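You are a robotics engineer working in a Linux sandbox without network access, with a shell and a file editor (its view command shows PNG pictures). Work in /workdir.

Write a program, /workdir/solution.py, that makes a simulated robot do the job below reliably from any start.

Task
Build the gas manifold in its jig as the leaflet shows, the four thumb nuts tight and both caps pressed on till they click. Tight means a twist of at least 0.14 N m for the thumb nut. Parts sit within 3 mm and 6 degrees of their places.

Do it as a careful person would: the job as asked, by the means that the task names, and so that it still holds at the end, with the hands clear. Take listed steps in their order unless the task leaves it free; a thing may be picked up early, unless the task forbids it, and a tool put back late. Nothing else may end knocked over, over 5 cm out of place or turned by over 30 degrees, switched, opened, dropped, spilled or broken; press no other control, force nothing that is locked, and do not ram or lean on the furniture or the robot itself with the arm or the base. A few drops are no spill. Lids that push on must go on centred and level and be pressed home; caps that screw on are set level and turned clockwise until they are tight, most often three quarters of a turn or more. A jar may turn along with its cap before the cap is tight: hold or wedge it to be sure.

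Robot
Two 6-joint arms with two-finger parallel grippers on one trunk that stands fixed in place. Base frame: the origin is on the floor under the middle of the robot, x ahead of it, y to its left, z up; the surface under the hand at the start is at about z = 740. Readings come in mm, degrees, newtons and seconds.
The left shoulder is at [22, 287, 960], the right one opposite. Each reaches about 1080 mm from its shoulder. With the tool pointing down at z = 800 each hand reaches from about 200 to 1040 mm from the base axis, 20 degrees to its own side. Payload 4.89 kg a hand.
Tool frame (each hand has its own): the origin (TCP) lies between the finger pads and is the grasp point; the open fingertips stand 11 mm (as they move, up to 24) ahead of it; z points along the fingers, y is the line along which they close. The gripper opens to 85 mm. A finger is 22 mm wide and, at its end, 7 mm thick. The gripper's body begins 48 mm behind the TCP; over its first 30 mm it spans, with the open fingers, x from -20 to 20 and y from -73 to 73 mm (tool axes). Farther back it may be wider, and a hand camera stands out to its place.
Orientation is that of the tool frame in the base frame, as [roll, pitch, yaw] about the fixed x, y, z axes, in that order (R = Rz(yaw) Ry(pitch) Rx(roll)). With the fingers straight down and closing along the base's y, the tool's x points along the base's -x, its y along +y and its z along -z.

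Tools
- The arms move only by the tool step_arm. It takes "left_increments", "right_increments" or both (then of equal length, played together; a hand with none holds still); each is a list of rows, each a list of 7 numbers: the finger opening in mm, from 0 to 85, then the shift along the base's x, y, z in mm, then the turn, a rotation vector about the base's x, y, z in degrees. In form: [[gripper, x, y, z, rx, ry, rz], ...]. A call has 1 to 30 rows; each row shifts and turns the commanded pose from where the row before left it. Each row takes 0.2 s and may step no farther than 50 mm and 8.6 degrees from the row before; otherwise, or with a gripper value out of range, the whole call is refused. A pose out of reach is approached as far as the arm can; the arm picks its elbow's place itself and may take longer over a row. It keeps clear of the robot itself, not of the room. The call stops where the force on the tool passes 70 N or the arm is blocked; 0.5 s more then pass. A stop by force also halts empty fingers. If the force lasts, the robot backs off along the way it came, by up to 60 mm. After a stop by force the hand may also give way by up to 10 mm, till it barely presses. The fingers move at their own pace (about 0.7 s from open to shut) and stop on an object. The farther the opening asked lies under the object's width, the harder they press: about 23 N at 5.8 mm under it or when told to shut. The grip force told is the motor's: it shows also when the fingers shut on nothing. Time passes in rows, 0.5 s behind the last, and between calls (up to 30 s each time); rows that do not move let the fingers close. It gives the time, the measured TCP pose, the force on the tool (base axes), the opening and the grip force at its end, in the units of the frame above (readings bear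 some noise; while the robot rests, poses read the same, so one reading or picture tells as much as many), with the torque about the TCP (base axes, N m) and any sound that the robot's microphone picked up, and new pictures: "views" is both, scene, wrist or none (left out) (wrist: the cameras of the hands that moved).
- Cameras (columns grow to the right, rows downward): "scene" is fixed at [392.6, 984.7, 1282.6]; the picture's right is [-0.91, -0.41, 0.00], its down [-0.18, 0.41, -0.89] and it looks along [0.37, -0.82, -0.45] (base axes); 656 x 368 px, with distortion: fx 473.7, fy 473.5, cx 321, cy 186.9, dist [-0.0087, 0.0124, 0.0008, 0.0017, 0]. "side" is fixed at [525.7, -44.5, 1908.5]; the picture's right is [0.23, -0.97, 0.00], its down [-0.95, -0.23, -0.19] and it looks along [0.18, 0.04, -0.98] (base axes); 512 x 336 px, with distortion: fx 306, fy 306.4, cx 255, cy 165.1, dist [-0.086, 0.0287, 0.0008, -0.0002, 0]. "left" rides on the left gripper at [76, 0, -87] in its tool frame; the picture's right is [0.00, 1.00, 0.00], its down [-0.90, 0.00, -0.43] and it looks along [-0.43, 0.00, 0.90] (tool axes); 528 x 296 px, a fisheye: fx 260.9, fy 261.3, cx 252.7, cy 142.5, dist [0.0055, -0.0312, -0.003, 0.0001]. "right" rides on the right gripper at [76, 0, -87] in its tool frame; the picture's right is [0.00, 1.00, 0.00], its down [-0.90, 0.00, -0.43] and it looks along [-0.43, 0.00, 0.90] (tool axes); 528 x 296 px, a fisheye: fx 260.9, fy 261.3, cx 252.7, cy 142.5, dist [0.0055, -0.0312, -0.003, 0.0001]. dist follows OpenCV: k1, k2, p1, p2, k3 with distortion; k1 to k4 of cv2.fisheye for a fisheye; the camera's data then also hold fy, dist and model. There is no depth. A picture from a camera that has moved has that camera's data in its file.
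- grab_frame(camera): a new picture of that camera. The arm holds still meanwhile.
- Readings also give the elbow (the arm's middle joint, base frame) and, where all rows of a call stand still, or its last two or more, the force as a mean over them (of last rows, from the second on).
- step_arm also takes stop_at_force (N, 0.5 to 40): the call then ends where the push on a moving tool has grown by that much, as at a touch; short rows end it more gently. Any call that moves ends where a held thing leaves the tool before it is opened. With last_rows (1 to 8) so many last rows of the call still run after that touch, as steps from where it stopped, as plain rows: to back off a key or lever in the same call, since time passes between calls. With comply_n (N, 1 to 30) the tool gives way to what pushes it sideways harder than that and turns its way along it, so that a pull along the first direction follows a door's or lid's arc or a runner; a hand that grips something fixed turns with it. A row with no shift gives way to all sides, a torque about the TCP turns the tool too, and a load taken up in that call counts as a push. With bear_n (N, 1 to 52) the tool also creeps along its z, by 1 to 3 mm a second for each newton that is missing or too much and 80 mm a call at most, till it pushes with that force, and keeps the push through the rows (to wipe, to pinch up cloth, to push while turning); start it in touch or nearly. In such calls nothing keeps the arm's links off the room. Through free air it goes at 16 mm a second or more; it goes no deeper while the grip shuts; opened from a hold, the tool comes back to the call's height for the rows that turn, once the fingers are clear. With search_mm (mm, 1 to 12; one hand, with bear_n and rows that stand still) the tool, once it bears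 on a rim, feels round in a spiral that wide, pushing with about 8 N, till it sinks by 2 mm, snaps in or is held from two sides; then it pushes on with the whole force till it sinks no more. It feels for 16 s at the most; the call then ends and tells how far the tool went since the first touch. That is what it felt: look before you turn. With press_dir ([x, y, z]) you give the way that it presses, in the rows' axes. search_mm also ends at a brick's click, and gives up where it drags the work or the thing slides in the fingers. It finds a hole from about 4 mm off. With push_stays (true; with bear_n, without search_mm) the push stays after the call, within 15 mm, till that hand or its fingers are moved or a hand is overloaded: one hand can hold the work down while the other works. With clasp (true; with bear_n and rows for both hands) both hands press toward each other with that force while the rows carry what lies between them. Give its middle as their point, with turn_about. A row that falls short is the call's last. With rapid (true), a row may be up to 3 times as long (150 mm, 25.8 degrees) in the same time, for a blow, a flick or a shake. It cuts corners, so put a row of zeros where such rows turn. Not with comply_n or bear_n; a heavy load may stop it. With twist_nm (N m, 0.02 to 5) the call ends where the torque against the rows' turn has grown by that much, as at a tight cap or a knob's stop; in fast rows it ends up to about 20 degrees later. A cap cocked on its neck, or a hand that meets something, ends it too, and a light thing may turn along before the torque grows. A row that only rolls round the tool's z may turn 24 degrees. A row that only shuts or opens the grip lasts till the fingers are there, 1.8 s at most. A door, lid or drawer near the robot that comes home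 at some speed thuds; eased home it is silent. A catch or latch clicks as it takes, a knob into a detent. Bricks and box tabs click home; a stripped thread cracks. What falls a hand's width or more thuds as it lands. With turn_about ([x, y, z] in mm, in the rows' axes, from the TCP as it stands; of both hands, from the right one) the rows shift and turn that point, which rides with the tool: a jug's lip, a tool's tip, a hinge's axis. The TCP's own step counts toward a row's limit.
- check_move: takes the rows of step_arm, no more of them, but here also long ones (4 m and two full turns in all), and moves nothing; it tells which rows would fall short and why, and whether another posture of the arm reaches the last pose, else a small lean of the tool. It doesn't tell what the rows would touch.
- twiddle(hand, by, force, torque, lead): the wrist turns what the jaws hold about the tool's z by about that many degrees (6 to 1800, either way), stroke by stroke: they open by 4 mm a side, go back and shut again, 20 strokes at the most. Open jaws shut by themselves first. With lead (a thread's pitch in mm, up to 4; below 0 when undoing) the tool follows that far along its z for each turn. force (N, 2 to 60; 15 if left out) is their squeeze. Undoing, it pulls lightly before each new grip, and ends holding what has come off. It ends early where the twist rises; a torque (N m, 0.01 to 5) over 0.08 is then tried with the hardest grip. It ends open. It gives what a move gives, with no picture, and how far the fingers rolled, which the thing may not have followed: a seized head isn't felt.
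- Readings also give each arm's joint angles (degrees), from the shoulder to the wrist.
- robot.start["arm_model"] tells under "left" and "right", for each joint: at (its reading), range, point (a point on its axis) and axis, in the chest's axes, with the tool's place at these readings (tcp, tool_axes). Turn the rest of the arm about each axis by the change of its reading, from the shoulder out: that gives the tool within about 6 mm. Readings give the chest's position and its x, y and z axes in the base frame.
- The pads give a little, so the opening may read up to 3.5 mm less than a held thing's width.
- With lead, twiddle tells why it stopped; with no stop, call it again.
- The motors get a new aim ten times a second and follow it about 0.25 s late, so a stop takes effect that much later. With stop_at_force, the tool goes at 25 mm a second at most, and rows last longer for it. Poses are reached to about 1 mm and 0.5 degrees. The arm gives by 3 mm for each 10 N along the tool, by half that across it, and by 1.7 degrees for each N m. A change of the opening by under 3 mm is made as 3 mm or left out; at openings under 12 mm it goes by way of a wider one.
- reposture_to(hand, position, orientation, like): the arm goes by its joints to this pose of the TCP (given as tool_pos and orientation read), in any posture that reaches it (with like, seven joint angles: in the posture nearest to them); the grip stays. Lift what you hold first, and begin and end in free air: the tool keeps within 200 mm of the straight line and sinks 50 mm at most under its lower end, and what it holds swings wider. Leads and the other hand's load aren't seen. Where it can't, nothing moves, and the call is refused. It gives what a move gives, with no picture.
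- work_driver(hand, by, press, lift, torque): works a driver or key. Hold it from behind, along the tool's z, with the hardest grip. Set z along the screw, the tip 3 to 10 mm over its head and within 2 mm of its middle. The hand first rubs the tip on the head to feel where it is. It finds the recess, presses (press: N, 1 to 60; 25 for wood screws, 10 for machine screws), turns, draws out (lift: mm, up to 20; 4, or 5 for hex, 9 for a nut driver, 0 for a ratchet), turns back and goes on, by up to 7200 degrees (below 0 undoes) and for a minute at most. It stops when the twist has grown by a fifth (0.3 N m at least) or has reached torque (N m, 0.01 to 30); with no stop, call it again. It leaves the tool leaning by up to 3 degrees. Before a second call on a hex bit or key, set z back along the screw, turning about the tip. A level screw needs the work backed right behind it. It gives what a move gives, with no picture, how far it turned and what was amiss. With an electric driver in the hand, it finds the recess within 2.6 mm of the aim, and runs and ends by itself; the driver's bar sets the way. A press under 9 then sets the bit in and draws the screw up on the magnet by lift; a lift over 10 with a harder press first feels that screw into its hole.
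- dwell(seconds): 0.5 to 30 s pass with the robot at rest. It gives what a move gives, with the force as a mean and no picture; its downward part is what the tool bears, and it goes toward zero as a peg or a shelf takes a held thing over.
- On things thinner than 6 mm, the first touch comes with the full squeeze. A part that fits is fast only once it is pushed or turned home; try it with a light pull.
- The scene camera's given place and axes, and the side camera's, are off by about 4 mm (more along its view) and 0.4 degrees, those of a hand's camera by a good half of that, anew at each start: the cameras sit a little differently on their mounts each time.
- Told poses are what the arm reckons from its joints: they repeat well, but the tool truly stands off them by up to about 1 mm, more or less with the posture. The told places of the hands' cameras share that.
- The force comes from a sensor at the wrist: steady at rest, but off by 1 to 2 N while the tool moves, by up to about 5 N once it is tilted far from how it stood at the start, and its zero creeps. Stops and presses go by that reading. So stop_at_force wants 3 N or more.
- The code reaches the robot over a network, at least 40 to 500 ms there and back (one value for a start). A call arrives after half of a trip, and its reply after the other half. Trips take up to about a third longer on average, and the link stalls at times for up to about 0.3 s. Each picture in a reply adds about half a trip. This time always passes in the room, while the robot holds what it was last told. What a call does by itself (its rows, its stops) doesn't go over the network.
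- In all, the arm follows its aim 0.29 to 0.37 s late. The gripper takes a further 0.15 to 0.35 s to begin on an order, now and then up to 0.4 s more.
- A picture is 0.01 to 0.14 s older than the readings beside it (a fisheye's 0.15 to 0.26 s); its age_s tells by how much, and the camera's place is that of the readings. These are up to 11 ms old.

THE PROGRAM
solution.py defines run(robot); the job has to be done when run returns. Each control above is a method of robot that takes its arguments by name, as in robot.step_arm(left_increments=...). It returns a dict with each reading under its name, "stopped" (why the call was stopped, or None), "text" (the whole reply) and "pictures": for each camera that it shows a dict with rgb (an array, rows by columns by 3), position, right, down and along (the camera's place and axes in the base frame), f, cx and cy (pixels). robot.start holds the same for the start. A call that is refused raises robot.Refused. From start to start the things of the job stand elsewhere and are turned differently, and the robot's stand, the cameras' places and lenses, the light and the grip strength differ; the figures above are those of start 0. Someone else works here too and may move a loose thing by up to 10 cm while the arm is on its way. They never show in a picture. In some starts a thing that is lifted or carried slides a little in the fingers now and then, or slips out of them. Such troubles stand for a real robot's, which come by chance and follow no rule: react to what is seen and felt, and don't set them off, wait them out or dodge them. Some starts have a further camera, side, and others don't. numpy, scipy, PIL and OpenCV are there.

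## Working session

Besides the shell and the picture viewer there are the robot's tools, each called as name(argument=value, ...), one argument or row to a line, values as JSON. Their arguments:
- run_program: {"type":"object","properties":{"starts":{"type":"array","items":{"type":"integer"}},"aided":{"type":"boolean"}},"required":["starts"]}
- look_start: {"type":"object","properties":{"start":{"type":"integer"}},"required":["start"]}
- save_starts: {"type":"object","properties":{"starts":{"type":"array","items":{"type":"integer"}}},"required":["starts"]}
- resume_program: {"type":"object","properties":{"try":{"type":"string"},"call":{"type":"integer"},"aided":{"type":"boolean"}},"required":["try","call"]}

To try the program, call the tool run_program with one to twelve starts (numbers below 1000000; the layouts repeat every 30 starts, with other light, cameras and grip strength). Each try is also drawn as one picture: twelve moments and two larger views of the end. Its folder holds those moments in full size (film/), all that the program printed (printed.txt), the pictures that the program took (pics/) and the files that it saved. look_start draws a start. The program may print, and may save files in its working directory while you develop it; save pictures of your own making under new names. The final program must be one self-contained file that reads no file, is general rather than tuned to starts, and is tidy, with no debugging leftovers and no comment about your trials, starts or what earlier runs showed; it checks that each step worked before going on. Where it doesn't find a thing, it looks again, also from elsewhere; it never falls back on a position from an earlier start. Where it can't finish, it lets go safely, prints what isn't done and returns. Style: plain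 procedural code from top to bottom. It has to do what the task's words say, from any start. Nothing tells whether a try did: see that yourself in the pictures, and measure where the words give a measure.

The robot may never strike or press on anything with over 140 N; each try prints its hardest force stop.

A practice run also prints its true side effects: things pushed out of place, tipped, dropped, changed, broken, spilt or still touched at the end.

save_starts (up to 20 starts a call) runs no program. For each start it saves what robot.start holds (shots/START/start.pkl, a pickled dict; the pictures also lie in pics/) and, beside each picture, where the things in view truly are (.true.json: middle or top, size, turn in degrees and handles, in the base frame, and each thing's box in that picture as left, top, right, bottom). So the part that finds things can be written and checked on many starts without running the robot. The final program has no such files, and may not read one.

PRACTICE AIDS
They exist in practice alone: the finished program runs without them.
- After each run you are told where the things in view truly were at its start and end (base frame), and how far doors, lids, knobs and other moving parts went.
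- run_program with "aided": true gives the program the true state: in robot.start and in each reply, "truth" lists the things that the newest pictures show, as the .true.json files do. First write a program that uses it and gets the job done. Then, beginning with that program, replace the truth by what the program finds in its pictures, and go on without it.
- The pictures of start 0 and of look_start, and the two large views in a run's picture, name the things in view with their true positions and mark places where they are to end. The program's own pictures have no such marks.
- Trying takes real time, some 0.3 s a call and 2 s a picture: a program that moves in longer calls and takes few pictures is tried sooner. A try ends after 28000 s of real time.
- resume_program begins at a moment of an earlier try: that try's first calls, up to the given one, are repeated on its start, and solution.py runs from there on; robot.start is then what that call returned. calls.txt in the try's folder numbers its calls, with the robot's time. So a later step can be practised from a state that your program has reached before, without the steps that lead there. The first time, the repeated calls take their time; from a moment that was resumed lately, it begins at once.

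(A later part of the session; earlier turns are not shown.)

```bash
cd /workdir; cat src/c_vision.py
```

```text
# ---------------------------------------------------------------- pictures

def project(view, points):
    q = (np.asarray(points, float) - view["pose"][:3, 3]) @ view["pose"][:3, :3]
    radius = np.hypot(q[..., 0], q[..., 1]) + 1e-9
    theta = np.arctan2(radius, q[..., 2])
    bent = theta * np.polyval(view["bend"], np.minimum(theta, 1.4) ** 2)
    return q[..., :2] * (bent / radius)[..., None] * view["focal"] + view["centre"]


def at_height(view, pixels, z):
    """The points at height z that these pixels show."""
    m = (np.asarray(pixels, float) - view["centre"]) / view["focal"]
    theta = bent = np.hypot(m[..., 0], m[..., 1]) + 1e-9
    for _ in range(5):
        theta = bent / np.polyval(view["bend"], np.minimum(theta, 1.4) ** 2)
    rays = np.concatenate([m * (np.sin(theta) / bent)[..., None], np.cos(theta)[..., None]], -1)
    rays = rays @ view["pose"][:3, :3].T
    eye = view["pose"][:3, 3]
    return eye + rays * ((z - eye[2]) / np.minimum(rays[..., 2], -0.05))[..., None]


def pixel_size(view, point):
    return max(distance(point, view["pose"][:3, 3]), 50) / view["focal"][0]


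def sample(image, pixels):
    pixels = pixels.astype(np.float32).reshape(len(pixels), -1, 2)
    return cv2.remap(image.astype(np.float32, copy=False), pixels[..., 0], pixels[..., 1], cv2.INTER_LINEAR)


def grown(mask, pixels):
    return cv2.dilate(mask.astype(np.uint8), np.ones((2 * pixels + 1,) * 2, np.uint8)) > 0


def draw(body, pixels, size):
    """The silhouette of a body whose skin lies at these pixels."""
    mask = np.zeros(size, np.uint8)
    for piece in np.split(np.round(pixels * 8).astype(np.int32), body["skin_cuts"]):
        cv2.fillConvexPoly(mask, cv2.convexHull(piece), 1, cv2.LINE_8, 3)
    return mask > 0


def silhouette(view, body, where):
    return draw(body, project(view, apply(where, body["skin"])), view["lens"].shape)


def crop(image, corner, size):
    """A window of the image, with zeros where it reaches past the edge."""
    shift = np.float32([[1, 0, -corner[0]], [0, 1, -corner[1]]])
    return cv2.warpAffine(image, shift, (int(size[0]), int(size[1])), flags=cv2.INTER_NEAREST)


def aim_view(view):
    """Sets the camera's pose from the told one and the arm's calibration, and leaves out the fingers."""
    arm = view["arm"]
    view["pose"] = shifted(view["told"] @ arm["mount"], arm["offset"] - arm["bias"])
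    view["tool"] = shifted(view["told_tool"], arm["offset"])
    hand = silhouette(view, gripper(round(view["opening"]))["in_view"], view["tool"])
    view["usable"] = view["free"] = view["lens"] & ~grown(hand, 4)


def against_table(rgb, table):
    """Lightness, warmth and redness against the table's colour. A channel at its limit is taken to be no
    darker than the table's would be, so that an overexposed table still passes for table."""
    levels = np.log(rgb + 12) - table
    r, g, b = np.moveaxis(levels + ramp(rgb, 244, 251) * np.maximum(levels[..., :1] - levels, 0), -1, 0)
    return np.stack([(r + g + b) / 3, (r + g) / 2 - b, r - g], -1).astype(np.float32)


def table_colour(seen, last):
    """The commonest bluish grey among these pixels, as logarithms, starting from the last one found."""
    levels = np.log(seen[(seen.max(1) < 246) & (seen.min(1) > 60)] + 12)
    if last is None:
        warm = levels @ (0.5, 0.5, -1)
        last = np.median(levels[np.abs(warm - np.percentile(warm[warm > -0.25], 30)) < 0.04], 0)
    for _ in range(4):
        alike = levels[(np.abs((levels - last) @ [(0.5, 1), (0.5, -1), (-1, 0)]) < 0.04).all(1)]
        last = np.median(alike, 0) if len(alike) > 1000 else last
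    light, warm, _ = against_table(seen, last).T
    light = light[(np.abs(warm) < 0.04) & (light > -1)]
    return last + (np.median(light) if len(light) > 1500 else 0)


def make_view(arm, picture):
    """A picture with its colours measured against the table top."""
    left, _, right = np.linalg.svd(np.array([picture[axis] for axis in ("right", "down", "along")]).T)
    rgb = cv2.GaussianBlur(picture["rgb"].astype(np.float32), (0, 0), 0.6)
    pixels = np.stack(np.meshgrid(np.arange(rgb.shape[1]), np.arange(rgb.shape[0])), -1)
    view = {"arm": arm, "told": pose(picture["position"], left @ right), "opening": arm["opening"],
            "told_tool": shifted(arm["tool"], -arm["offset"]), "bend": np.r_[picture["dist"][::-1], 1],
            "focal": np.array([picture["f"], picture["fy"]]), "centre": np.array([picture["cx"], picture["cy"]])}
    view["lens"] = np.pad(np.linalg.norm(pixels[2:-2, 2:-2] - view["centre"], axis=2) < 0.99 * picture["f"], 2)
    aim_view(view)
    ground = at_height(view, pixels[::2, ::2], TABLE)
    near = view["usable"][::2, ::2] & (np.abs(ground[..., 0] - 830) < 230) & (np.abs(ground[..., 1] - 50) < 550)
    arm["table"] = table_colour(rgb[::2, ::2][near], arm["table"])
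    view["colours"] = against_table(rgb, arm["table"])
    _, warm, red = cv2.split(view["colours"])
    view["blue"] = warm < -0.3
    view["red"] = painted(1 - np.exp(-red), 0.35) * (warm < 1.6 * red)
    view["glare"], view["clipped"] = rgb[..., 0] > 243, rgb.max(2) > 243
    view["bare"] = (np.abs(view["colours"]) < (0.5, 0.04, 0.04)).all(2) * (1 - 0.5 * view["glare"])
    return view


def painted(strength, least):
    """1 where a colour has over half the strength of the patch that it belongs to, else 0."""
    return ramp(strength / np.maximum(cv2.dilate(strength, np.ones((5, 5), np.uint8)), least), 0.35, 0.65)


def mark_parts(view):
    """Adds maps of where the picture shows parts, by their paint, and leaves out all but the table."""
    light, warm, red = cv2.split(view["colours"])
    pixels = np.stack(np.meshgrid(np.arange(light.shape[1]), np.arange(light.shape[0])), -1)
    ground = at_height(view, pixels, TABLE)
    view["usable"] &= heights_at(grown(world["top"], 22), ground)
    view["rim"] = ~heights_at(world["top"], ground)
    view["usable"] &= ~grown(silhouette(view, LEAFLET, world["leaflet"]), 5)
    around = cv2.medianBlur((255 * ramp(np.where(view["usable"], light, 1), 0, 1)).astype(np.uint8), 61) / 255
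    size = int(24 * view["focal"][0] / max(view["pose"][2, 3] - TABLE, 100)) | 1
    peaks = cv2.morphologyEx(light, cv2.MORPH_TOPHAT, cv2.getStructuringElement(cv2.MORPH_ELLIPSE, (size, size)))
    over, glare = warm.copy(), np.maximum(ramp(light - around, 0.08, 0.16), view["glare"] * ramp(peaks, 0.03, 0.07))
    for body, where in ((JIG, world["jig"]), (TRAY, world["tray"])):
        plate = grown(silhouette(view, body, where), 2)
        white = warm[plate & view["usable"] & ~view["clipped"] & (np.abs(warm - 0.08) < 0.12)]
        over -= cv2.blur(plate.astype(np.float32), (3, 3)) * (np.median(white) if len(white) > 200 else 0.12)
        glare = glare * ~grown(plate, 2)
    dark = painted(np.minimum(-light, 1.6), 1.6) * (warm > -0.12)
    for outline in cv2.findContours((view["red"] > 0.9).astype(np.uint8), cv2.RETR_EXTERNAL, cv2.CHAIN_APPROX_SIMPLE)[0]:
        cv2.fillConvexPoly(view["red"], cv2.convexHull(outline), 1)
    view["green"] = painted(1 - np.exp(red), 0.35) * ramp(warm, -0.25, -0.1)
    view["yellow"] = painted(1 - np.exp(-warm), 0.6) * grown(warm > 0.6 - 0.8 * np.minimum(light + 0.3, 0), 3)
    view["brass"] = view["black"] = np.max([painted(np.minimum(over, 0.5), 0.13), dark, glare], 0).astype(np.float32)
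    view["seeds"] = {"brass": (over > 0.12) & (np.abs(red) < 0.25) & (light > -0.9), "black": dark > 0.5}
    mask_things([view], [])


def mask_things(views, things, paint=None):
    """Leaves out of the views these things and the table's rim, as far as they could be taken for this paint."""
    dull = paint in ("brass", "black", None)
    for view in views:
        covered = np.zeros_like(view["usable"])
        for thing in things:
            its = PARTS[thing["kind"]]
            if dull or paint == its["paint"]:
                covered |= silhouette(view, its["body"], thing["pose"])
        view["free"] = view["usable"] & ~grown(covered, 3) & ~(view["rim"] & dull)
        view["known"] = (view["free"] & ~view["blue"]).astype(np.float32)


def find_edges(view, body, where, reach, paint):
    """Looks across the body's edges in the picture: of a part only the outline, of a fixture all."""
    eye = view["pose"][:3, 3]
    points, outward = visible_edges(body, apply(inverse(where), eye), paint is not None)
    points, outward = apply(where, points), outward @ where[:3, :3].T
    pixels = project(view, points)
    keep = sample(view["free"], pixels)[:, 0] > 0.99 if len(points) else np.zeros(0, bool)
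    if paint:
        back = inverse(world["jig"])
        keep[keep] = ~hidden(JIG_BLOCKS, apply(back, points[keep]), apply(back, eye))
    if keep.sum() < 4:
        return None
    points, outward, pixels = points[keep], outward[keep], pixels[keep]
    jacobian = np.stack([project(view, points + 0.1 * axis) - pixels for axis in np.eye(3)], 2) * 10
    along = unit(np.einsum("nij,nj->ni", jacobian, np.cross(outward, unit(eye - points))))
    across = np.c_[-along[:, 1], along[:, 0]]
    across *= np.sign(np.einsum("ni,nij,nj->n", across, jacobian, outward))[:, None]
    reach = max(1.5, reach / pixel_size(view, points.mean(0)))
    steps = np.arange(-np.ceil(reach) - 1, np.ceil(reach) + 1.1, 0.5)
    lines = pixels[:, None] + steps[:, None] * across[:, None]
    profile = sum(sample(view["colours"], lines + k * along[:, None]) for k in (-1, 0, 1)) / 3
    slope = np.linalg.norm((profile[:, 2:] - profile[:, :-2]) * (1, 2.5, 1.5), axis=2)
    middle, steps, lines = slope[:, 1:-1], steps[2:-2], lines[:, 2:-2]
    score = np.minimum(middle, 0.2 + 0.1 * middle) * ((middle >= slope[:, 2:]) & (middle > slope[:, :-2]))
    trust = ramp(middle, 0.03, 0.12)
    if paint:
        inner, outer = lines - 1.2 * across[:, None], lines + 3 * across[:, None]
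        trust *= ramp(sample(view[paint], inner) - sample(view[paint], outer), 0.2, 0.7)
        trust *= sample(view["free"], outer)
    score *= trust * np.exp(-0.8 * (steps / reach) ** 2)
    row, best = np.arange(len(points)), score.argmax(1)
    a, b, c = (slope[row, best + k] for k in range(3))
    offsets = steps[best] + np.clip(0.25 * (a - c) / np.minimum(a - 2 * b + c, -1e-6), -0.3, 0.3)
    return points, np.einsum("ni,nij->nj", across, jacobian), offsets, trust[row, best] * (score[row, best] > 0), reach


def fit(body, where, views, spread, reaches, paint=None, axes=np.eye(3), calibrate=False):
    """Moves the body's pose till its edges lie on the pictures'. spread: how far it may be off, per axis.

    The arm's own error lets each view slide a little against the last one.
    With calibrate, the camera's place on the hand is fitted too.
    """
    arm, wrists = views[-1]["arm"], [apply(view["tool"], -WRIST * UP) for view in views]
    slack = [min(0.03 + 0.003 * distance(wrist, wrists[-1]), 0.7) if view["arm"] is arm else 1.2
             for view, wrist in zip(views, wrists)]
    spread = np.r_[spread, np.repeat((3, 0.4) if calibrate else (0, 0), 3), np.repeat(slack, 3)] + 1e-4
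    total = np.zeros(len(spread))
    for reach in reaches:
        centre, rows = apply(where, body["middle"]), []
        for i, view in enumerate(views):
            found = find_edges(view, body, where, reach, paint)
            if found:
                points, gain, offsets, trust, pixels = found
                eye, camera = view["pose"][:3, 3], view["pose"][:3, :3]
                slide = np.zeros((len(points), 3 * len(views)))
                slide[:, 3 * i:3 * i + 3] = gain
                rows.append(np.c_[gain @ axes, np.radians(np.cross(points - centre, gain) @ axes), -gain @ camera,
                                  np.radians(np.cross(gain, points - eye) @ camera), slide,
                                  offsets, trust, np.full(len(points), pixels)])
        if not rows:
            break
        rows = np.vstack(rows)
        matrix, (offsets, trust, pixels) = rows[:, :-3], rows[:, -3:].T
        step = np.zeros(len(spread))
        for scale in (1, 0.6, 0.4, 0.3, 0.3):
            weighted = matrix.T * trust / (1 + ((offsets - matrix @ step) / (scale * pixels)) ** 2)
            step = np.linalg.solve(weighted @ matrix + np.diag(spread ** -2), weighted @ offsets - total / spread ** 2)
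        total[:12] += step[:12]
        where = shifted(turned_about(where, axes @ step[3:6], centre), axes @ step[:3])
        if calibrate:
            arm["mount"] = arm["mount"] @ pose(step[6:9], turn(step[9:12]))
            for view in views:
                aim_view(view)
    return where


def cover(kind, where, view, play):
    """Lays a part's silhouette on the picture's marks, up to play mm off its place.

    Gives the shared, the joint and the visible area as shares of the silhouette, and the level shift.
    """
    body, centre = PARTS[kind]["body"], apply(where, PARTS[kind]["body"]["middle"])
    pixels, scale = project(view, apply(where, body["skin"])), pixel_size(view, centre)
    ring, play = int(7 / scale) + 2, int(round(play / scale))
    corner = np.floor(pixels.min(0)).astype(int) - ring
    size = np.minimum(np.ceil(pixels.max(0)).astype(int) + ring - corner, 900)
    inside = draw(body, pixels - corner, size[::-1]).astype(np.float32)
    known, marks = (crop(view[name], corner - play, size + 2 * play) for name in ("known", PARTS[kind]["paint"]))
    marks *= known
    gain = cv2.matchTemplate(2 * marks - known, inside, cv2.TM_CCORR)
    gain -= 0.01 * np.hypot(*(np.indices(gain.shape) - play))
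    row, column = np.unravel_index(gain.argmax(), gain.shape)
    known, marks = (image[row:row + size[1], column:column + size[0]] for image in (known, marks))
    areas = np.array([(marks * inside).sum(), (known * inside + marks * (grown(inside, ring) - inside)).sum(),
                      (known * inside).sum()]) / (inside.sum() + 1)
    return areas, at_height(view, project(view, centre) + (column - play, row - play), centre[2]) - centre


def overlap(kind, where, views):
    """How well a part in this pose and the pictures cover each other, from 0 to 1, and how much of it shows."""
    both, either, shown = sum(cover(kind, where, view, 1 + 1.2 * pixel_size(view, where[:3, 3]))[0] for view in views)
    return both / (either + 0.05), shown


def detail(kind, where, views):
    """What share of the edges of a part in this pose the pictures show, inner ones too."""
    found = [find_edges(view, PARTS[kind]["body"], where, 1.0, None) for view in views]
    return np.concatenate([[0]] + [trust * np.exp(-(offsets / reach) ** 2 / 2)
                                   for _, _, offsets, trust, reach in filter(None, found)]).mean()


def spigot_shown(where, views):
    """From -1 to 1: whether the pictures show golden brass where a valve in this pose shows its spigot."""
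    spigot, block = np.mgrid[-1:2, -1:2, 28:36:2].reshape(3, -1).T, np.mgrid[-20:21:5, -6:7:6, 7:20:6].reshape(3, -1).T
    votes = []
    for view in views:
        on_spigot, on_block = (project(view, apply(where, points)) for points in (spigot, block))
< truncated lines 269-330 >
...    footprint = draw(body, apply(yawed(yaw), body["skin"])[:, 1::-1] / 3 + 120, (240, 240))
        rows, columns = np.nonzero(grown(footprint, 6))
        window = np.s_[rows.min():rows.max() + 1, columns.min():columns.max() + 1]
        ring = grown(footprint, 6) & ~footprint
        template = (footprint / footprint.sum() - ring / ring.sum())[window].astype(np.float32)
        scores = cv2.matchTemplate(plan, template, cv2.TM_CCORR)
        cell = np.unravel_index(scores.argmax(), scores.shape) - np.array([rows.min(), columns.min()]) + 120
        if scores.max() > best[0]:
            best = scores.max(), yawed(yaw, (*(MAP_CORNER + 3 * cell), TABLE))
    return best


def find_fixture(name, body, footprint, views, plan):
    score, where = match_plan(plan, footprint, range(-40, 41, 2))
    if score > 0.3:
        world[name] = fit(body, where, views, (8, 8, 0, 0, 0, 4), (8, 6, 4, 3))
    return score > 0.3


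def find_jig(views):
    return find_fixture("jig", JIG, JIG_BLOCKS, views, plan_view(views, [v["blue"] for v in views], TABLE + 19))


def calibrate(views):
    """Fits each camera's place on its hand, and shifts each arm's readings so that both agree on the jig.

    The bias is the part of the camera's told place against the tool's that doesn't turn with the hand.
    """
    start = world["jig"]
    for arm in world["arms"]:
        own = [view for view in views if view["arm"] is arm]
        turning = np.vstack([np.c_[view["told_tool"][:3, :3], np.eye(3)] for view in own])
        apart = np.concatenate([(view["told"] - view["told_tool"])[:3, 3] for view in own])
        arm["bias"] = np.linalg.lstsq(turning, apart, rcond=None)[0][3:]
        for view in own:
            aim_view(view)
        seen = fit(JIG_BLOCKS, start, own, (4, 4, 3, 0.1, 0.1, 1), (10, 7, 5, 3, 2), "blue", calibrate=True)
        seen = fit(JIG, seen, own, (4, 4, 3, 0.1, 0.1, 1), (1.5, 1.2, 0.8, 0.8), calibrate=True)
        if arm is world["arms"][0]:
            world["jig"] = pose((*seen[:2, 3], TABLE), turn(turn_vector(seen[:3, :3]) * UP))
        arm["offset"] = world["jig"][:3, 3] - seen[:3, 3]
        arm["tool"] = shifted(arm["tool"], arm["offset"])
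        for view in own:
            aim_view(view)


def map_table(views):
    """Finds the table top, and on it the leaflet's stand and the tray."""
    bare = plan_view(views, [view["bare"] for view in views], TABLE)
    patches = ndimage.label(~grown(bare < 0.4, 1))[0]
    inner = ~grown(patches != np.bincount(patches[patches > 0]).argmax(), 4)
    top = np.zeros(MAP_SIZE, np.uint8)
    cv2.fillConvexPoly(top, cv2.convexHull(cv2.findNonZero(inner.astype(np.uint8))) * 3, 1)
    world["top"] = grown(top, 6)
    red = plan_view(views, [view["red"] for view in views], TABLE + PEG_SHOULDER + 2)
    for name, body, marks, plan in (("leaflet", LEAFLET, LEAFLET, 1 - bare), ("tray", TRAY, TRAY_SEALS, red),
                                    (None,) * 4):
        world["fixed"] = np.full(MAP_SIZE, TABLE, np.float32)
        for known, where in fixtures():
            add_heights(world["fixed"], known, where)
        vacant = (world["top"] & ~grown(world["fixed"] > TABLE, 6))[::3, ::3]
        if name and not find_fixture(name, body, marks, views, (plan * vacant).astype(np.float32)):
            return False
    return True


# ---------------------------------------------------------------- finding parts

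def lowest(kind, rotation):
    return (PARTS[kind]["body"]["skin"] @ rotation[2]).min()


def nearest_rest(kind, where):
    """The way of lying that this pose is closest to, and by what rotation vector it gets there."""
    its = PARTS[kind]
    options = [(way, where[:3, :3] @ own[:3, :3] @ way["down"]) for way in its["rests"] for own in its["turns"]]
    way, down = min(options, key=lambda option: option[1][2])
    return way, swing(down, -UP)


def tidied(kind, where):
    """The same pose, with a round part turned about its axis till its y is level, and a seal face up."""
    if PARTS[kind]["symmetry"] > 90:
        return where
    if kind == "seal" and where[2, 2] < 0:
        where = where @ pose(4 * UP, turn(180 * X))
    z = where[:3, 2]
    y = unit(np.cross(UP, z)) if abs(z[2]) < 0.9999 else unit(np.cross(z, X))
    return pose(where[:3, 3], np.c_[np.cross(y, z), y, z])


def supports(kind, point, radius=16):
    """Heights of the surfaces that a part near this point may lie on."""
    around = heights_at(world["fixed"], point[:2] + radius * np.mgrid[-1:1:31j, -1:1:31j].reshape(2, -1).T)
    levels, counts = np.unique(np.round(around - TABLE), return_counts=True)
    levels = set(levels[counts > 0.05 * len(around)]) or {0}
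    if kind == "seal" and TRAY_TOP in levels:
        levels.add(PEG_SHOULDER)
    if abs(apply(inverse(world["jig"]), point)[0]) < 60 and PLATE_TOP in levels:
        levels.add(VALVE_TOP)
    return TABLE + np.array(sorted(levels))


def leaning_doubt(kind, where, lean, view):
    """How unlikely it is that a part lies so: it must clearly lean, on something, and not sink into a fixture."""
    body = PARTS[kind]["body"]
    middle, points = apply(where, body["middle"]), apply(where, body["points"])
    propped = len(supports(kind, middle, body["radius"])) > 1 or any(
        np.linalg.norm(apply(thing["pose"], PARTS[thing["kind"]]["body"]["points"]) - middle, axis=1).min()
        < body["radius"] + 3 for thing in world["things"])
    if not propped or np.radians(lean) * body["radius"] < 2.5:
        return 0.2
    floor = np.min([heights_at(world["fixed"], points + shift) for shift in (3 * X, -3 * X, 3 * Y, -3 * Y)], 0)
    return 0.02 + 0.0004 * lean + 0.02 * pixel_size(view, middle) + 0.1 * ramp((floor - points[:, 2]).max(), 2, 8)


def refine(kind, where, views, reaches=(4, 2.5, 1.5)):
    """Fits a part's pose: lying on a level surface, or leaning if the pictures clearly say so.

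    Gives its merit against other poses, its score and the pose.
    """
    body, paint = PARTS[kind]["body"], PARTS[kind]["paint"]
    free = tidied(kind, fit(body, tidied(kind, where), views, (6, 6, 5, 8, 8, 20), reaches + (1,), paint))
    middle = apply(free, body["middle"])
    way, righting = nearest_rest(kind, free)
    options = [(free, leaning_doubt(kind, free, np.linalg.norm(righting), views[-1]))]
    level = turned_about(free, righting, middle)
    bottom = level[2, 3] + lowest(kind, level[:3, :3])
    for z in sorted(supports(kind, middle), key=lambda z: abs(z - bottom))[:2]:
        on_ray = at_height(views[-1], project(views[-1], middle), middle[2] + z - bottom)
        lying = fit(body, shifted(level, on_ray - middle), views, (4, 4, 0.3, 0, 0, 10), (3, 1.5, 1), paint)
        options.append((tidied(kind, lying), 0.2 * (z not in supports(kind, apply(lying, body["middle"]), 4))))
    rare, results = 0.015 * way["rank"] * max(1, 2 * pixel_size(views[-1], middle)), []
    for option, doubt in options:
        score = overlap(kind, option, views)[0] - doubt - rare
        spigot = spigot_shown(option, views) if kind == "valve" else 0
        results.append((score + 0.3 * detail(kind, option, views) + 0.12 * spigot, score, option))
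    return max(results, key=lambda result: result[0])


def best_views(views, point, count=3):
    """The nearest views by one arm that show this point, the newest last."""
    def cost(view):
        around = project(view, point + 12 * np.r_[np.eye(3), -np.eye(3)])
        return pixel_size(view, point) / (sample(view["usable"], around).mean() ** 2 + 1e-6)
    costs = [cost(view) for view in views]
    arm = views[np.argmin(costs)]["arm"]
    order = [i for i in np.argsort(costs) if views[i]["arm"] is arm and costs[i] <= 2.5 * min(costs)]
    return [views[i] for i in sorted(order[:count])]


def guesses_at(kind, point, view, views, tumbled):
    """The likeliest poses of a part about this point, for each way that it may lie."""
    its, guesses = PARTS[kind], []
    downs = [way["down"] for way in its["rests"]]
    if tumbled:
        downs = [d for d in unit(np.mgrid[-1:2, -1:2, -1:2].reshape(3, -1).T)
                 if d.any() and (its["symmetry"] > 90 or d[1] == 0 <= d[0])]
    for down in downs:
        options = []
        for yaw in range(0, its["symmetry"] if abs(down[2]) > 0.99 else 360, 15):
            rotation = turn(yaw * UP) @ turn(swing(down, -UP))
            middle = rotation @ its["body"]["middle"]
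            for z in supports(kind, point) - lowest(kind, rotation):
                where = pose(at_height(view, project(view, point), z + middle[2]) - middle, rotation)
                (both, either, _), shift = cover(kind, where, view, 0.5 * its["body"]["radius"])
                options.append((both / (either + 0.05), shifted(where, shift)))
        options.sort(key=lambda option: -option[0])
        guesses += sorted([(overlap(kind, where, views)[0], kind, where) for _, where in options[:5]],
                          key=lambda guess: -guess[0])[:3]
    return guesses


def cap_way_round(kind, where, views):
    """A cap's pose with the right end open: the open end shows a dark hollow in a lighter rim."""
    radius, _, height = PARTS[kind]["body"]["skin"].max(0)
    votes = 0
    for view, (z, outward) in itertools.product(views, ((0, -1), (height, 1))):
        end = where @ pose(z * UP)
        facing = outward * unit(view["pose"][:3, 3] - end[:3, 3]) @ end[:3, 2]
        rings = [project(view, apply(end, rod(2, (0, 0), 0, 0, r)[0])) for r in (0.35 * radius, radius - 1.6)]
        if facing > 0.15 and sample(view["usable"], rings[1]).mean() > 0.7:
            middle, rim = (np.median(sample(view["colours"][..., 0], ring)) for ring in rings)
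            votes += outward * facing * (1 - 2 * ramp(rim - middle, 0.05, 0.35))
    return where if votes >= 0 else tidied(kind, where @ pose(height * UP, turn(180 * X)))


def best_fit(guesses, views, reaches):
    _, score, where, kind = max(((*refine(kind, where, views, reaches), kind) for _, kind, where in guesses),
                                key=lambda result: result[0])
    where = cap_way_round(kind, where, views) if "cap" in kind else where
    shown = max(overlap(kind, where, [view])[1] for view in views)
    return {"score": score, "shown": shown, "kind": kind, "pose": where, "seat": None,
            "found_with": world["last_view"]}


def identify(kinds, point, view, views):
    """The part and pose that best explain the marks that this view shows round the point."""
    views, guesses, lost = best_views(views, point), [], world["lost"]
    if lost and lost["kind"] in kinds and distance(lost["pose"][:2, 3], point[:2]) < 40:
        guesses.append((overlap(lost["kind"], lost["pose"], views)[0], lost["kind"], lost["pose"]))
    for tumbled in (False, True):
        guesses += [guess for kind in kinds for guess in guesses_at(kind, point, view, views, tumbled)]
        guesses.sort(key=lambda guess: -guess[0])
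        thing = best_fit([guess for guess in guesses[:7] if guess[0] >= guesses[0][0] - 0.15], views, (5, 3, 1.5))
        if not 0.4 < thing["score"] < 0.65:
            break
    if thing["kind"] == "valve" and thing["score"] > 0.4:
        look_alikes = [yawed(yaw) @ turned_about(np.eye(4), roll * X, 13 * UP)
                       for yaw in (0, 180) for roll in range(0, 360, 45)]
        thing = best_fit([(0, "valve", thing["pose"] @ other) for other in look_alikes], views, (5, 3, 1.5))
    return thing


def fit_pipe(poses, near, views, reaches):
    """The best fit in the near views from these poses, each first slid about. The inlet tells which way it lies."""
    def inlet_shown(where):
        marks = np.concatenate([view["black"][silhouette(view, PIPE_INLET, where) & view["free"]] for view in views])
        return (marks.sum() + 15) / (len(marks) + 50)

    things = []
    for where in poses:
        for way in (np.cross(where[:3, 1], UP) / 2, where[:3, 1]):
            where = max((shifted(where, shift * way) for shift in range(-36, 37, 6)),
                        key=lambda option: overlap("pipe", option, near)[0])
        things.append(best_fit([(0, "pipe", where)], near, reaches))
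    return max(things, key=lambda thing: thing["score"] + 0.3 * inlet_shown(thing["pose"]))


def identify_pipe(views):
    """The pipe is the one long dark line, on the table or on the jig."""
    tube, marks, lines = shape([rod(1, (0, 0), -188, 188, 8)], spacing=50.0), [v["seeds"]["black"] for v in views], []
    for height in (TUBE, 34, 50):
        score, line = match_plan(plan_view(views, marks, TABLE + height), tube, range(0, 180, 2))
        lines.append((score, shifted(line, height * UP)))
    line = max(lines, key=lambda option: option[0])[1]
    poses = [line @ yawed(yaw) @ pose(rotation=turn(swing(way["down"], -UP))) @ pose((0, 12, -TUBE))
             for way in PARTS["pipe"]["rests"] for yaw in (0, 180)]
    return fit_pipe(poses, best_views(views, line[:3, 3], 5), views, (12, 6, 3, 2))


def blobs(view, paint):
    """Middles of the patches of this paint that no known thing explains, each with how far off it is."""
    marks = (view[paint] > 0.5) & view["free"]
    seeds = view["seeds"].get(paint, marks) & marks
    count, labels, stats, middles = cv2.connectedComponentsWithStats(marks.astype(np.uint8))
    strong = np.bincount(labels[seeds], minlength=count)
    cut = np.bincount(labels[grown(~view["free"], 1)], minlength=count) > 0
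    for i in np.flatnonzero(strong > 5):
        point = at_height(view, middles[i], TABLE + 12)
        scale = pixel_size(view, point)
        if strong[i] * scale ** 2 > (70 if paint == "brass" else 40) and scale < 2.1:
            yield scale * (1 + cut[i]), point


def surplus(kind):
    """How many more parts of this kind are known than the job needs."""
    return sum(thing["kind"] == kind for thing in world["things"]) - sum(seat["kind"] == kind for seat in world["seats"])


def find_things(views):
    """Adds the parts that these views show and that are not known yet."""
    things = world["things"]
    if surplus("pipe") < 0 and len(views) > 3:
        mask_things(views, things)
        things += [thing for thing in [identify_pipe(views)] if thing["score"] > 0.5]
    for paint in ("red", "green", "yellow", "brass"):
        kinds = [kind for kind, its in PARTS.items() if its["paint"] == paint]
        mask_things(views, things, paint)
        tried = []
        for _, point, view in sorted([(*blob, view) for view in views for blob in blobs(view, paint)],
                                     key=lambda patch: patch[0]):
            if sum(distance(point, other) < 15 for other in tried) > 1 or \
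                    not any(distance(point, other) < 4 for _, other in blobs(view, paint)):
                continue
            tried.append(point)
            thing = identify(kinds, point, view, views)
            if thing["score"] > (0.55 if surplus(thing["kind"]) < 0 else 0.72) and thing["shown"] > 0.45:
                things.append(thing)
                mask_things(views, things, paint)
```

```bash
cd /workdir; cat src/d_arms.py src/e_plan.py
```

```text
# ---------------------------------------------------------------- moving the arms

ARM_ROOT, ARM_LENGTH, ARM_SIDE, WRIST_LINK, WRIST = np.array([60, 420, 0]), 817.2, 134.0, 100.0, 242.0
DOWN = np.diag([-1.0, 1.0, -1.0])
WRIST_BALL = 60 * unit(np.array([(0, 0, -1), (1, 0, -1), (-1, 0, -1), (0, 1, -1), (0, -1, -1), (1, 0, 0)], float))
WIDE_OPEN, GAP = 70, 9


def posture(arm, tools):
    """For tool poses: the reach to spare, the last joint's angle, the wrist's joints and the arm's heading."""
    mirror = np.array([1, arm["side"], 1])
    root = world["chest"] + ARM_ROOT * mirror
    x, z = tools[..., :3, 0] * mirror, tools[..., :3, 2] * mirror
    wrist = (tools[..., :3, 3] - root) * mirror - WRIST * z
    heading = np.arctan2(wrist[..., 1], wrist[..., 0]) + np.arcsin(ARM_SIDE / np.hypot(wrist[..., 0], wrist[..., 1]))
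    ahead = np.stack([np.cos(heading), np.sin(heading), 0 * heading], -1)
    aside = np.cross(UP, ahead)
    link = unit(np.cross(z, aside))
    joint = wrist - WRIST_LINK * link
    spare = ARM_LENGTH - np.hypot((joint * ahead).sum(-1), joint[..., 2])
    roll = np.degrees(np.arctan2((np.cross(link, x) * z).sum(-1), -(link * x).sum(-1)))
    return spare, arm["side"] * roll, np.stack([wrist, joint, joint + 127 * aside], -2) * mirror + root, ahead * mirror


def attitude(tool):
    """A tool pose as x, y, z, tilt about x, tilt about y and yaw: a form that can be interpolated."""
    tilt = swing(-UP, tool[:3, 2])
    level = turn(-tilt) @ tool[:3, :3]
    return np.r_[tool[:3, 3], tilt[:2], np.degrees(np.arctan2(-level[0, 1], level[1, 1]))]


def tools_at(attitudes):
    tilts = Rotation.from_rotvec(attitudes[:, 3:] * (1, 1, 0), degrees=True)
    yaws = Rotation.from_rotvec(attitudes[:, 3:] * UP, degrees=True)
    tools = np.tile(np.eye(4), (len(attitudes), 1, 1))
    tools[:, :3, :3], tools[:, :3, 3] = (tilts * yaws).as_matrix() @ DOWN, attitudes[:, :3]
    return tools


def hand_at(position, yaw=0, pitch=0):
    return pose(position, turn(yaw * UP) @ turn(-pitch * Y) @ DOWN)


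def intrusion(heights, tools, points):
    """How deep points of the tool frame lie under a height map at the most, for each tool pose."""
    placed = points @ np.swapaxes(tools[:, :3, :3], 1, 2) + tools[:, None, :3, 3]
    return (heights_at(heights, placed) - placed[..., 2]).max(1)


def wrist_intrusion(heights, arm, tools):
    placed = posture(arm, tools)[2][:, :, None] + WRIST_BALL
    return (heights_at(heights, placed) - placed[..., 2]).max((1, 2))


def read(reply):
    """Takes over a reply's readings, in the frame that both arms agree on."""
    world["clicked"] |= any(sound in str(reply.get("heard")) for sound in ("snap", "click"))
    for arm in world["arms"]:
        name = arm["name"]
        rotation = Rotation.from_euler("xyz", reply[name + "_orientation"], degrees=True).as_matrix()
        arm["tool"] = pose(np.array(reply[name + "_tool_pos"]) + arm["offset"], rotation)
        arm["opening"] = float(np.clip(reply[name + "_opening"], 0, 85))
        if arm["load"]:
            arm["load"]["pose"] = arm["tool"] @ arm["hold"]
    return reply


def step(arm, shifts, **options):
    """Plays rows of shifts and turns, and notices when the hand has lost its load."""
    rows = [[float(arm["grip"]), *map(float, shift)] for shift in shifts]
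    reply = read(world["robot"].step_arm(**{arm["name"] + "_increments": rows}, **options))
    if arm["load"] and (arm["opening"] < arm["width"] / 2 or "held t" in (reply["stopped"] or "")):
        thing, arm["load"] = arm["load"], None
        forget(thing)
        raise RuntimeError(f"the {thing['kind']} slipped out of the fingers")
    return reply


def set_grip(arm, opening):
    arm["grip"] = opening
    step(arm, np.zeros((1, 6)))


def follow(arm, route, stride=45.0):
    """Goes through these attitudes, starting and ending gently."""
    legs = np.diff(route, axis=0)
    efforts = np.maximum(np.linalg.norm(legs[:, :3], axis=1) / stride,
                         (np.linalg.norm(legs[:, 3:5], axis=1) + np.abs(legs[:, 5])) / 8)
    marks = np.r_[0, np.cumsum(efforts + 1e-6)]
    stages = np.linspace(0, marks[-1], int(marks[-1] // 27) + 2)
    for start, end in zip(stages, stages[1:]):
        count = int(np.ceil(end - start + 0.9)) + (end - start > 1)
        speeds = np.minimum(np.minimum(np.arange(count) + 1, count - np.arange(count)), 3)
        at = start + (end - start) * np.r_[0, np.cumsum(speeds), speeds.sum()] / speeds.sum()
        tools = tools_at(np.stack([np.interp(at, marks, column) for column in route.T], 1))
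        turns = turn_vector(tools[1:, :3, :3] @ np.swapaxes(tools[:-1, :3, :3], 1, 2))
        stopped = step(arm, np.c_[np.diff(tools[:, :3, 3], axis=0), turns])["stopped"]
        if stopped:
            raise RuntimeError(f"the {arm['name']} arm {stopped}")


def ends(arm, goal):
    """The attitudes of the tool and of the goal, with the yaw between them that the last joint can make."""
    start, end = attitude(arm["tool"]), attitude(goal)
    rolled = posture(arm, goal)[1] - posture(arm, arm["tool"])[1]
    end[5] += 360 * round((rolled - (end[5] - start[5])) / 360)
    return np.array([start, end])


def move(arm, goal, stride=20.0):
    follow(arm, ends(arm, goal), stride)


def settle(arm, goal):
    """Corrects the pose till the readings agree with the goal."""
    for _ in range(4):
        if distance(arm["tool"][:2, 3], goal[:2, 3]) < 0.3 and abs(arm["tool"][2, 3] - goal[2, 3]) < 1.5 and \
                np.linalg.norm(turn_vector(goal[:3, :3] @ arm["tool"][:3, :3].T)) < 0.5:
            return
        move(arm, goal)


def within_reach(arm, route):
    spare, _, _, ahead = posture(arm, tools_at(route))
    return route - np.c_[ahead, 0 * ahead] * np.maximum(4 - spare, 0)[:, None] * 1.1


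def lift(arm, shift):
    move(arm, tools_at(within_reach(arm, attitude(shifted(arm["tool"], shift))[None]))[0])


def travel(arm, goal, margin=8.0):
    """Takes the hand over all that is in the way to the goal, or to where it is clear above the goal."""
    wide = obstacles(arm["load"])[2]
    openings = {round(arm["opening"])} if arm["load"] else {round(arm["opening"]), round(arm["grip"])}
    points = [gripper(opening)[piece] for opening in openings for piece in ("tips", "bulk")]
    points = np.vstack(points + ([apply(arm["hold"], PARTS[arm["load"]["kind"]]["body"]["points"])]
                                 if arm["load"] else []))
    start, end = within_reach(arm, ends(arm, goal))
    span, turning = distance(start[:2], end[:2]), distance(start[3:], end[3:])
    share = np.linspace(0, 1, int(span / 10 + turning / 3) + 2)[:, None]
    above = margin + ((18 if arm["load"] else 45) - margin) * ramp(span + turning, 40, 120)
    routes = []
    for shift, twist in ((share, share), (ramp(share, 0, 0.5), ramp(share, 0.5, 1)),
                         (ramp(share, 0.5, 1), ramp(share, 0, 0.5))):
        route = within_reach(arm, start + (end - start) * np.c_[shift, shift, shift, twist, twist, twist])
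        tools = tools_at(route)
        floor = route[:, 2] + np.maximum(intrusion(wide, tools, points), wrist_intrusion(wide, arm, tools))
        heights = ndimage.maximum_filter1d(floor, 5, mode="nearest") + above
        heights = (heights - 0.6 * (span + turning) * np.abs(share - share.T)).max(1)
        route[:, 2] = np.maximum(route[:, 2], heights)
        routes.append((route[:, 2].max() + 25 * (shift is not share), within_reach(arm, route), floor[-1]))
    _, route, floor = min(routes, key=lambda option: option[0])
    stride = 32.0 if arm["load"] else 45.0
    if route[0, 2] > start[2] + 2:
        grip, arm["grip"] = arm["grip"], arm["grip"] if arm["load"] else min(arm["grip"], arm["opening"])
        move(arm, tools_at(route[:1])[0], 20.0)
        arm["grip"] = grip
    end[2] = max(end[2], floor + margin)
    route[0] = ends(arm, goal)[0]
    follow(arm, route, stride)
    if route[-1, 2] > end[2] + 2:
        move(arm, tools_at(within_reach(arm, end[None]))[0], stride)


def feel(arm, shift, force=4.0, stride=1.5):
    """Shifts the tool slowly, and tells whether it met something on the way."""
    count = int(np.ceil(np.linalg.norm(shift) / stride))
    for done in range(0, count, 30):
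        if step(arm, [np.r_[shift / count, 0, 0, 0]] * min(30, count - done), stop_at_force=force)["stopped"]:
            return True
    return False


def descend(arm, goal, above, beyond, force=4.0):
    """Lines up a little above the goal and feels down to it. Gives the height that is left."""
    way = unit(UP - goal[:3, 1] * goal[2, 1])

    def left():
        return (arm["tool"][2, 3] - goal[2, 3]) / way[2]

    move(arm, shifted(goal, max(left(), above) * way))
    if left() > above + 1 and feel(arm, (above - left()) * way, 8.0, 4.0):
        return left()
    settle(arm, shifted(goal, above * way))
    feel(arm, -(left() + beyond) * way, force)
    return left()


def press(arm, force, **search):
    step(arm, np.zeros((4, 6)), bear_n=force, press_dir=[0, 0, -1], **search)


def park(arm):
    place = world["chest"] + (520, 520 * arm["side"], 40)
    if distance(arm["tool"][:3, 3], place) > 20:
        arm["grip"] = arm["grip"] if arm["load"] else 85
        travel(arm, hand_at(place))


def use(arm):
    """Gets the other arm out of this one's way."""
    for other in world["arms"]:
        if other is not arm:
            park(other)
    return arm


# ---------------------------------------------------------------- choosing grips

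def hand_poses(arm, its, where, maps, drop=0.0):
    """The cost of each of a part's grips in each of its turns, for the part in this pose."""
    tools = where @ its["turns"][:, None] @ its["tools"]
    spare, roll, _, _ = posture(arm, tools)
    tilt, slope = angle(tools[..., :3, 2], -UP), np.degrees(np.arcsin(np.minimum(np.abs(tools[..., 2, 1]), 1)))
    costs = (tilt / 35) ** 2 + (slope / 10) ** 2 + 1.5 * ramp(-spare, -40, -10) + 0.4 * (roll / 120) ** 2
    costs[(spare < 5) | (np.abs(roll) > 166) | (tilt > 72) | (slope > 32)] = np.inf
    close, near, wide = maps
    for width in set(its["widths"]):
        index = np.isfinite(costs) & (its["widths"] == width)
        if index.any():
            shut, opened = gripper(round(width)), gripper(round(width + GAP * (width > 0)))
            tips = np.vstack([shut["tips"], opened["tips"]])
            depth, brush = (intrusion(heights, tools[index], tips) for heights in (close, near))
            bulk = np.maximum(intrusion(near, tools[index], opened["bulk"]), wrist_intrusion(wide, arm, tools[index]))
            clear = (depth < drop - 0.5) & (bulk < drop - 3)
            costs[index] += np.where(clear, 0.15 * np.maximum(depth + 1, 0) + 1.5 * (brush > depth + 1) * (brush > 0)
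                                     + ramp(bulk, -12, -3), np.inf)
    return costs


def seat_pose(seat, jig):
    return jig @ pose(seat["place"])


def seat_costs(arm, seat, maps):
    its = PARTS[seat["kind"]]
    return np.where(its["firms"], hand_poses(arm, its, seat_pose(seat, world["jig"]), maps, its["drop"]), np.inf)


def rough_grips(thing):
    """Pinches from all round on a thing as it lies, to fetch it from where no other grip fits."""
    its, back, grips = PARTS[thing["kind"]], inverse(thing["pose"]), []
    points, off_centre = apply(thing["pose"], its["body"]["points"]), min(its["body"]["radius"] / 3, 30)
    for yaw, aside in itertools.product(range(0, 180, 15), (0, off_centre, -off_centre)):
        along, closing, _ = turn(yaw * UP).T
        centre = apply(thing["pose"], its["grips"][0]["centre"]) + aside * along
        across = (points - centre)[np.abs((points - centre) @ along) < 13] @ closing
        if len(across) < 10 or np.ptp(across) > 62:
            continue
        middle, width = centre + (across.min() + across.max()) / 2 * closing, round(np.ptp(across))
        for tilt in np.radians(np.arange(-48, 49, 12)):
            deepest = (centre[2] - points[:, 2].min() - 1.5 - 11 * abs(np.sin(tilt))) / np.cos(tilt)
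            holds = [(min(deepest, depth), 0, width / 6 - depth / 4 + 4 * (aside != 0)) for depth in (8, 2)]
            grips += [dict(grip, tool=back @ grip["tool"], centre=apply(back, middle))
                      for grip in pinches(middle, width, closing, np.degrees([tilt]), holds, firm=False) if deepest > 0]
    return grip_table(grips, 360)


def transfer(arm, thing, its, picks, places, where):
    """The best way for this arm to take the thing and bring it to a pose, given its grips' costs at both ends."""
    totals = its["costs"] + picks.min(0) + places.min(0)
    index = totals.argmin()
    start = thing["pose"] @ its["turns"][picks[:, index].argmin()]
    return {"cost": totals[index], "arm": arm, "thing": thing, "grip": its["grips"][index], "start": start,
            "pick": start @ its["tools"][index], "turn": its["turns"][places[:, index].argmin()], "goal": where}


def pick_costs(thing, its, maps):
    """For each arm that can take the thing, its grips' costs. Those near to how the hand stands come cheaper."""
    tools, picks = thing["pose"] @ its["turns"][:, None] @ its["tools"], []
    missed = [2.0 * (np.abs(tools - tool)[..., :3, :] < (0.2, 0.2, 0.2, 6)).all((-1, -2)) for tool in world["missed"]]
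    for arm in world["arms"]:
        away = np.linalg.norm(tools[..., :2, 3] - arm["tool"][:2, 3], axis=-1) + \
            angle(tools[..., :3, 0], arm["tool"][:3, 0]) + angle(tools[..., :3, 2], arm["tool"][:3, 2])
        picks.append((arm, hand_poses(arm, its, thing["pose"], maps) + ramp(away, 0, 60) + sum(missed)))
    return [(arm, costs) for arm, costs in picks if np.isfinite(costs).any()]


def cheapest(plans):
    return min([plan for plan in plans if np.isfinite(plan["cost"])], key=lambda plan: plan["cost"], default=None)


def lying_at(kind, way, yaw, spot, lean=(0, 0, 0)):
    """The pose of a part that touches the table, with its middle over the spot."""
    rotation = turn(yaw * UP) @ turn(swing(way["down"], -UP)) @ turn(lean)
    middle = rotation @ PARTS[kind]["body"]["middle"]
    return pose((*(spot - middle[:2]), TABLE - lowest(kind, rotation)), rotation)


def next_move_costs(arm, seat, way, spot, maps):
    """What each grip costs at the end of a move from this way of lying: in the seat, or lying a better way."""
    its, costs = PARTS[seat["kind"]], [seat_costs(arm, seat, maps).min(0)]
    for better in [other for other in its["rests"] if other["rank"] < way["rank"]]:
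        costs += [hand_poses(arm, its, lying_at(seat["kind"], better, yaw, spot, lean), maps, 2.0).min(0)
                  + 14 + 20 * better["rank"] for yaw in range(0, 360, 90) for lean in better["leans"]]
    return np.min(costs, 0) + its["costs"]


def plan_relay(thing, seat, grips, picks, maps):
    """The best way to put a thing down on a free spot, from where it can go on to its seat more easily."""
    kind, its = thing["kind"], PARTS[thing["kind"]]
    now, righting = nearest_rest(kind, thing["pose"])
    rank = now["rank"] + (np.linalg.norm(righting) > 15)
    goal, here = seat_pose(seat, world["jig"]), thing["pose"][:2, 3]
    taken = grown(maps[2] > TABLE, 10) | grown(~world["top"], 45)
    spots = np.mgrid[650:1030:22, -400:600:40].reshape(2, -1).T
    middle = goal[:2, 3] if kind == "pipe" or rank else world["chest"][:2] + (690, 0)
    spots = spots[np.argsort(np.linalg.norm(spots - middle, axis=1) + 0.5 * np.linalg.norm(spots - here, axis=1))]
    plans, tried = [], []
    ways = [way for way in its["rests"] if way["leans"] and way["rank"] < max(rank + (grips is not its), 1)]
    for spot in spots[~heights_at(taken, spots)]:
        if any(distance(spot, other) < 60 for other in tried):
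            continue
        for way in ways:
            yaws = [yaw for yaw in range(0, 360 if way["down"][2] > -0.99 else grips["symmetry"], 30)
                    if not heights_at(taken, apply(lying_at(kind, way, yaw, spot), its["body"]["skin"])).any()]
            if yaws and not (tried and tried[-1] is spot):
                tried.append(spot)
            next_moves = [(arm, next_move_costs(arm, seat, way, spot, maps)) for arm in world["arms"] if yaws]
            for yaw in yaws:
                lying = lying_at(kind, way, yaw, spot)
                onward = min((hand_poses(arm, its, lying, maps).min(0) + costs).min() for arm, costs in next_moves)
                dead_end = not np.isfinite(onward)
                if rank:
                    onward = min(onward, 14 + 25 * way["rank"])
                for lean, (arm, costs) in itertools.product(way["leans"] if np.isfinite(onward) else (), picks):
                    release = lying_at(kind, way, yaw, spot, lean)
                    plan = transfer(arm, thing, grips, costs, hand_poses(arm, grips, release, maps, 2.0), release)
                    plans.append(dict(plan, cost=plan["cost"] + onward + np.linalg.norm(lean) / 10, lying=lying,
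                                      dead_end=dead_end and way["rank"] > 0))
        if len(tried) >= (10 if (cheapest(plans) or {"dead_end": True})["dead_end"] else 2):
            break
    return cheapest(plans)


def plan_for(seat):
    """The best next move towards filling the seat: straight there if possible, else by way of the table."""
    its, goal, options = PARTS[seat["kind"]], seat_pose(seat, world["jig"]), []
    for thing in loose(seat["kind"]):
        maps = obstacles(thing)
        picks = pick_costs(thing, its, maps)
        direct = cheapest([transfer(arm, thing, its, costs, seat_costs(arm, seat, maps), goal) for arm, costs in picks])
        rank = not on_jig(thing), not just_seen(thing), direct["cost"] if direct else np.inf
        options.append((rank, thing, picks, maps, direct))
    options.sort(key=lambda option: option[0])
    easy = [option for option in options if option[0][2] < 9]
    for _, thing, picks, maps, direct in options:
        if direct and direct["cost"] < 9:
            return direct
        if picks and (on_jig(thing) or not easy):
            relay = plan_relay(thing, seat, its, picks, maps)
            plan = cheapest([plan for plan in (direct, relay and dict(relay, cost=relay["cost"] + 3)) if plan])
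            if plan:
                return plan
    for _, thing, _, maps, _ in options:
        grips = rough_grips(thing)
        picks = pick_costs(thing, grips, maps)
        plan = picks and plan_relay(thing, seat, grips, picks, maps)
        if plan:
            return plan
    return None


def plan_tool(its, where, without=None, drop=0.0):
    """The arm and the tool pose for working on something that stays where it is."""
    maps, plans = obstacles(without), []
    for arm in world["arms"]:
        tools = where @ its["turns"][:, None] @ its["tools"]
        away = np.linalg.norm(tools[..., :2, 3] - arm["tool"][:2, 3], axis=-1) + \
            angle(tools[..., :3, 0], arm["tool"][:3, 0])
        costs = hand_poses(arm, its, where, maps, drop) + its["costs"] + ramp(away, 0, 300)
        plans.append({"cost": costs.min(), "arm": arm, "tool": tools.reshape(-1, 4, 4)[costs.argmin()]})
    plan = cheapest(plans)
    if not plan:
        raise RuntimeError("no arm can get there")
    return use(plan["arm"]), plan["tool"]
```

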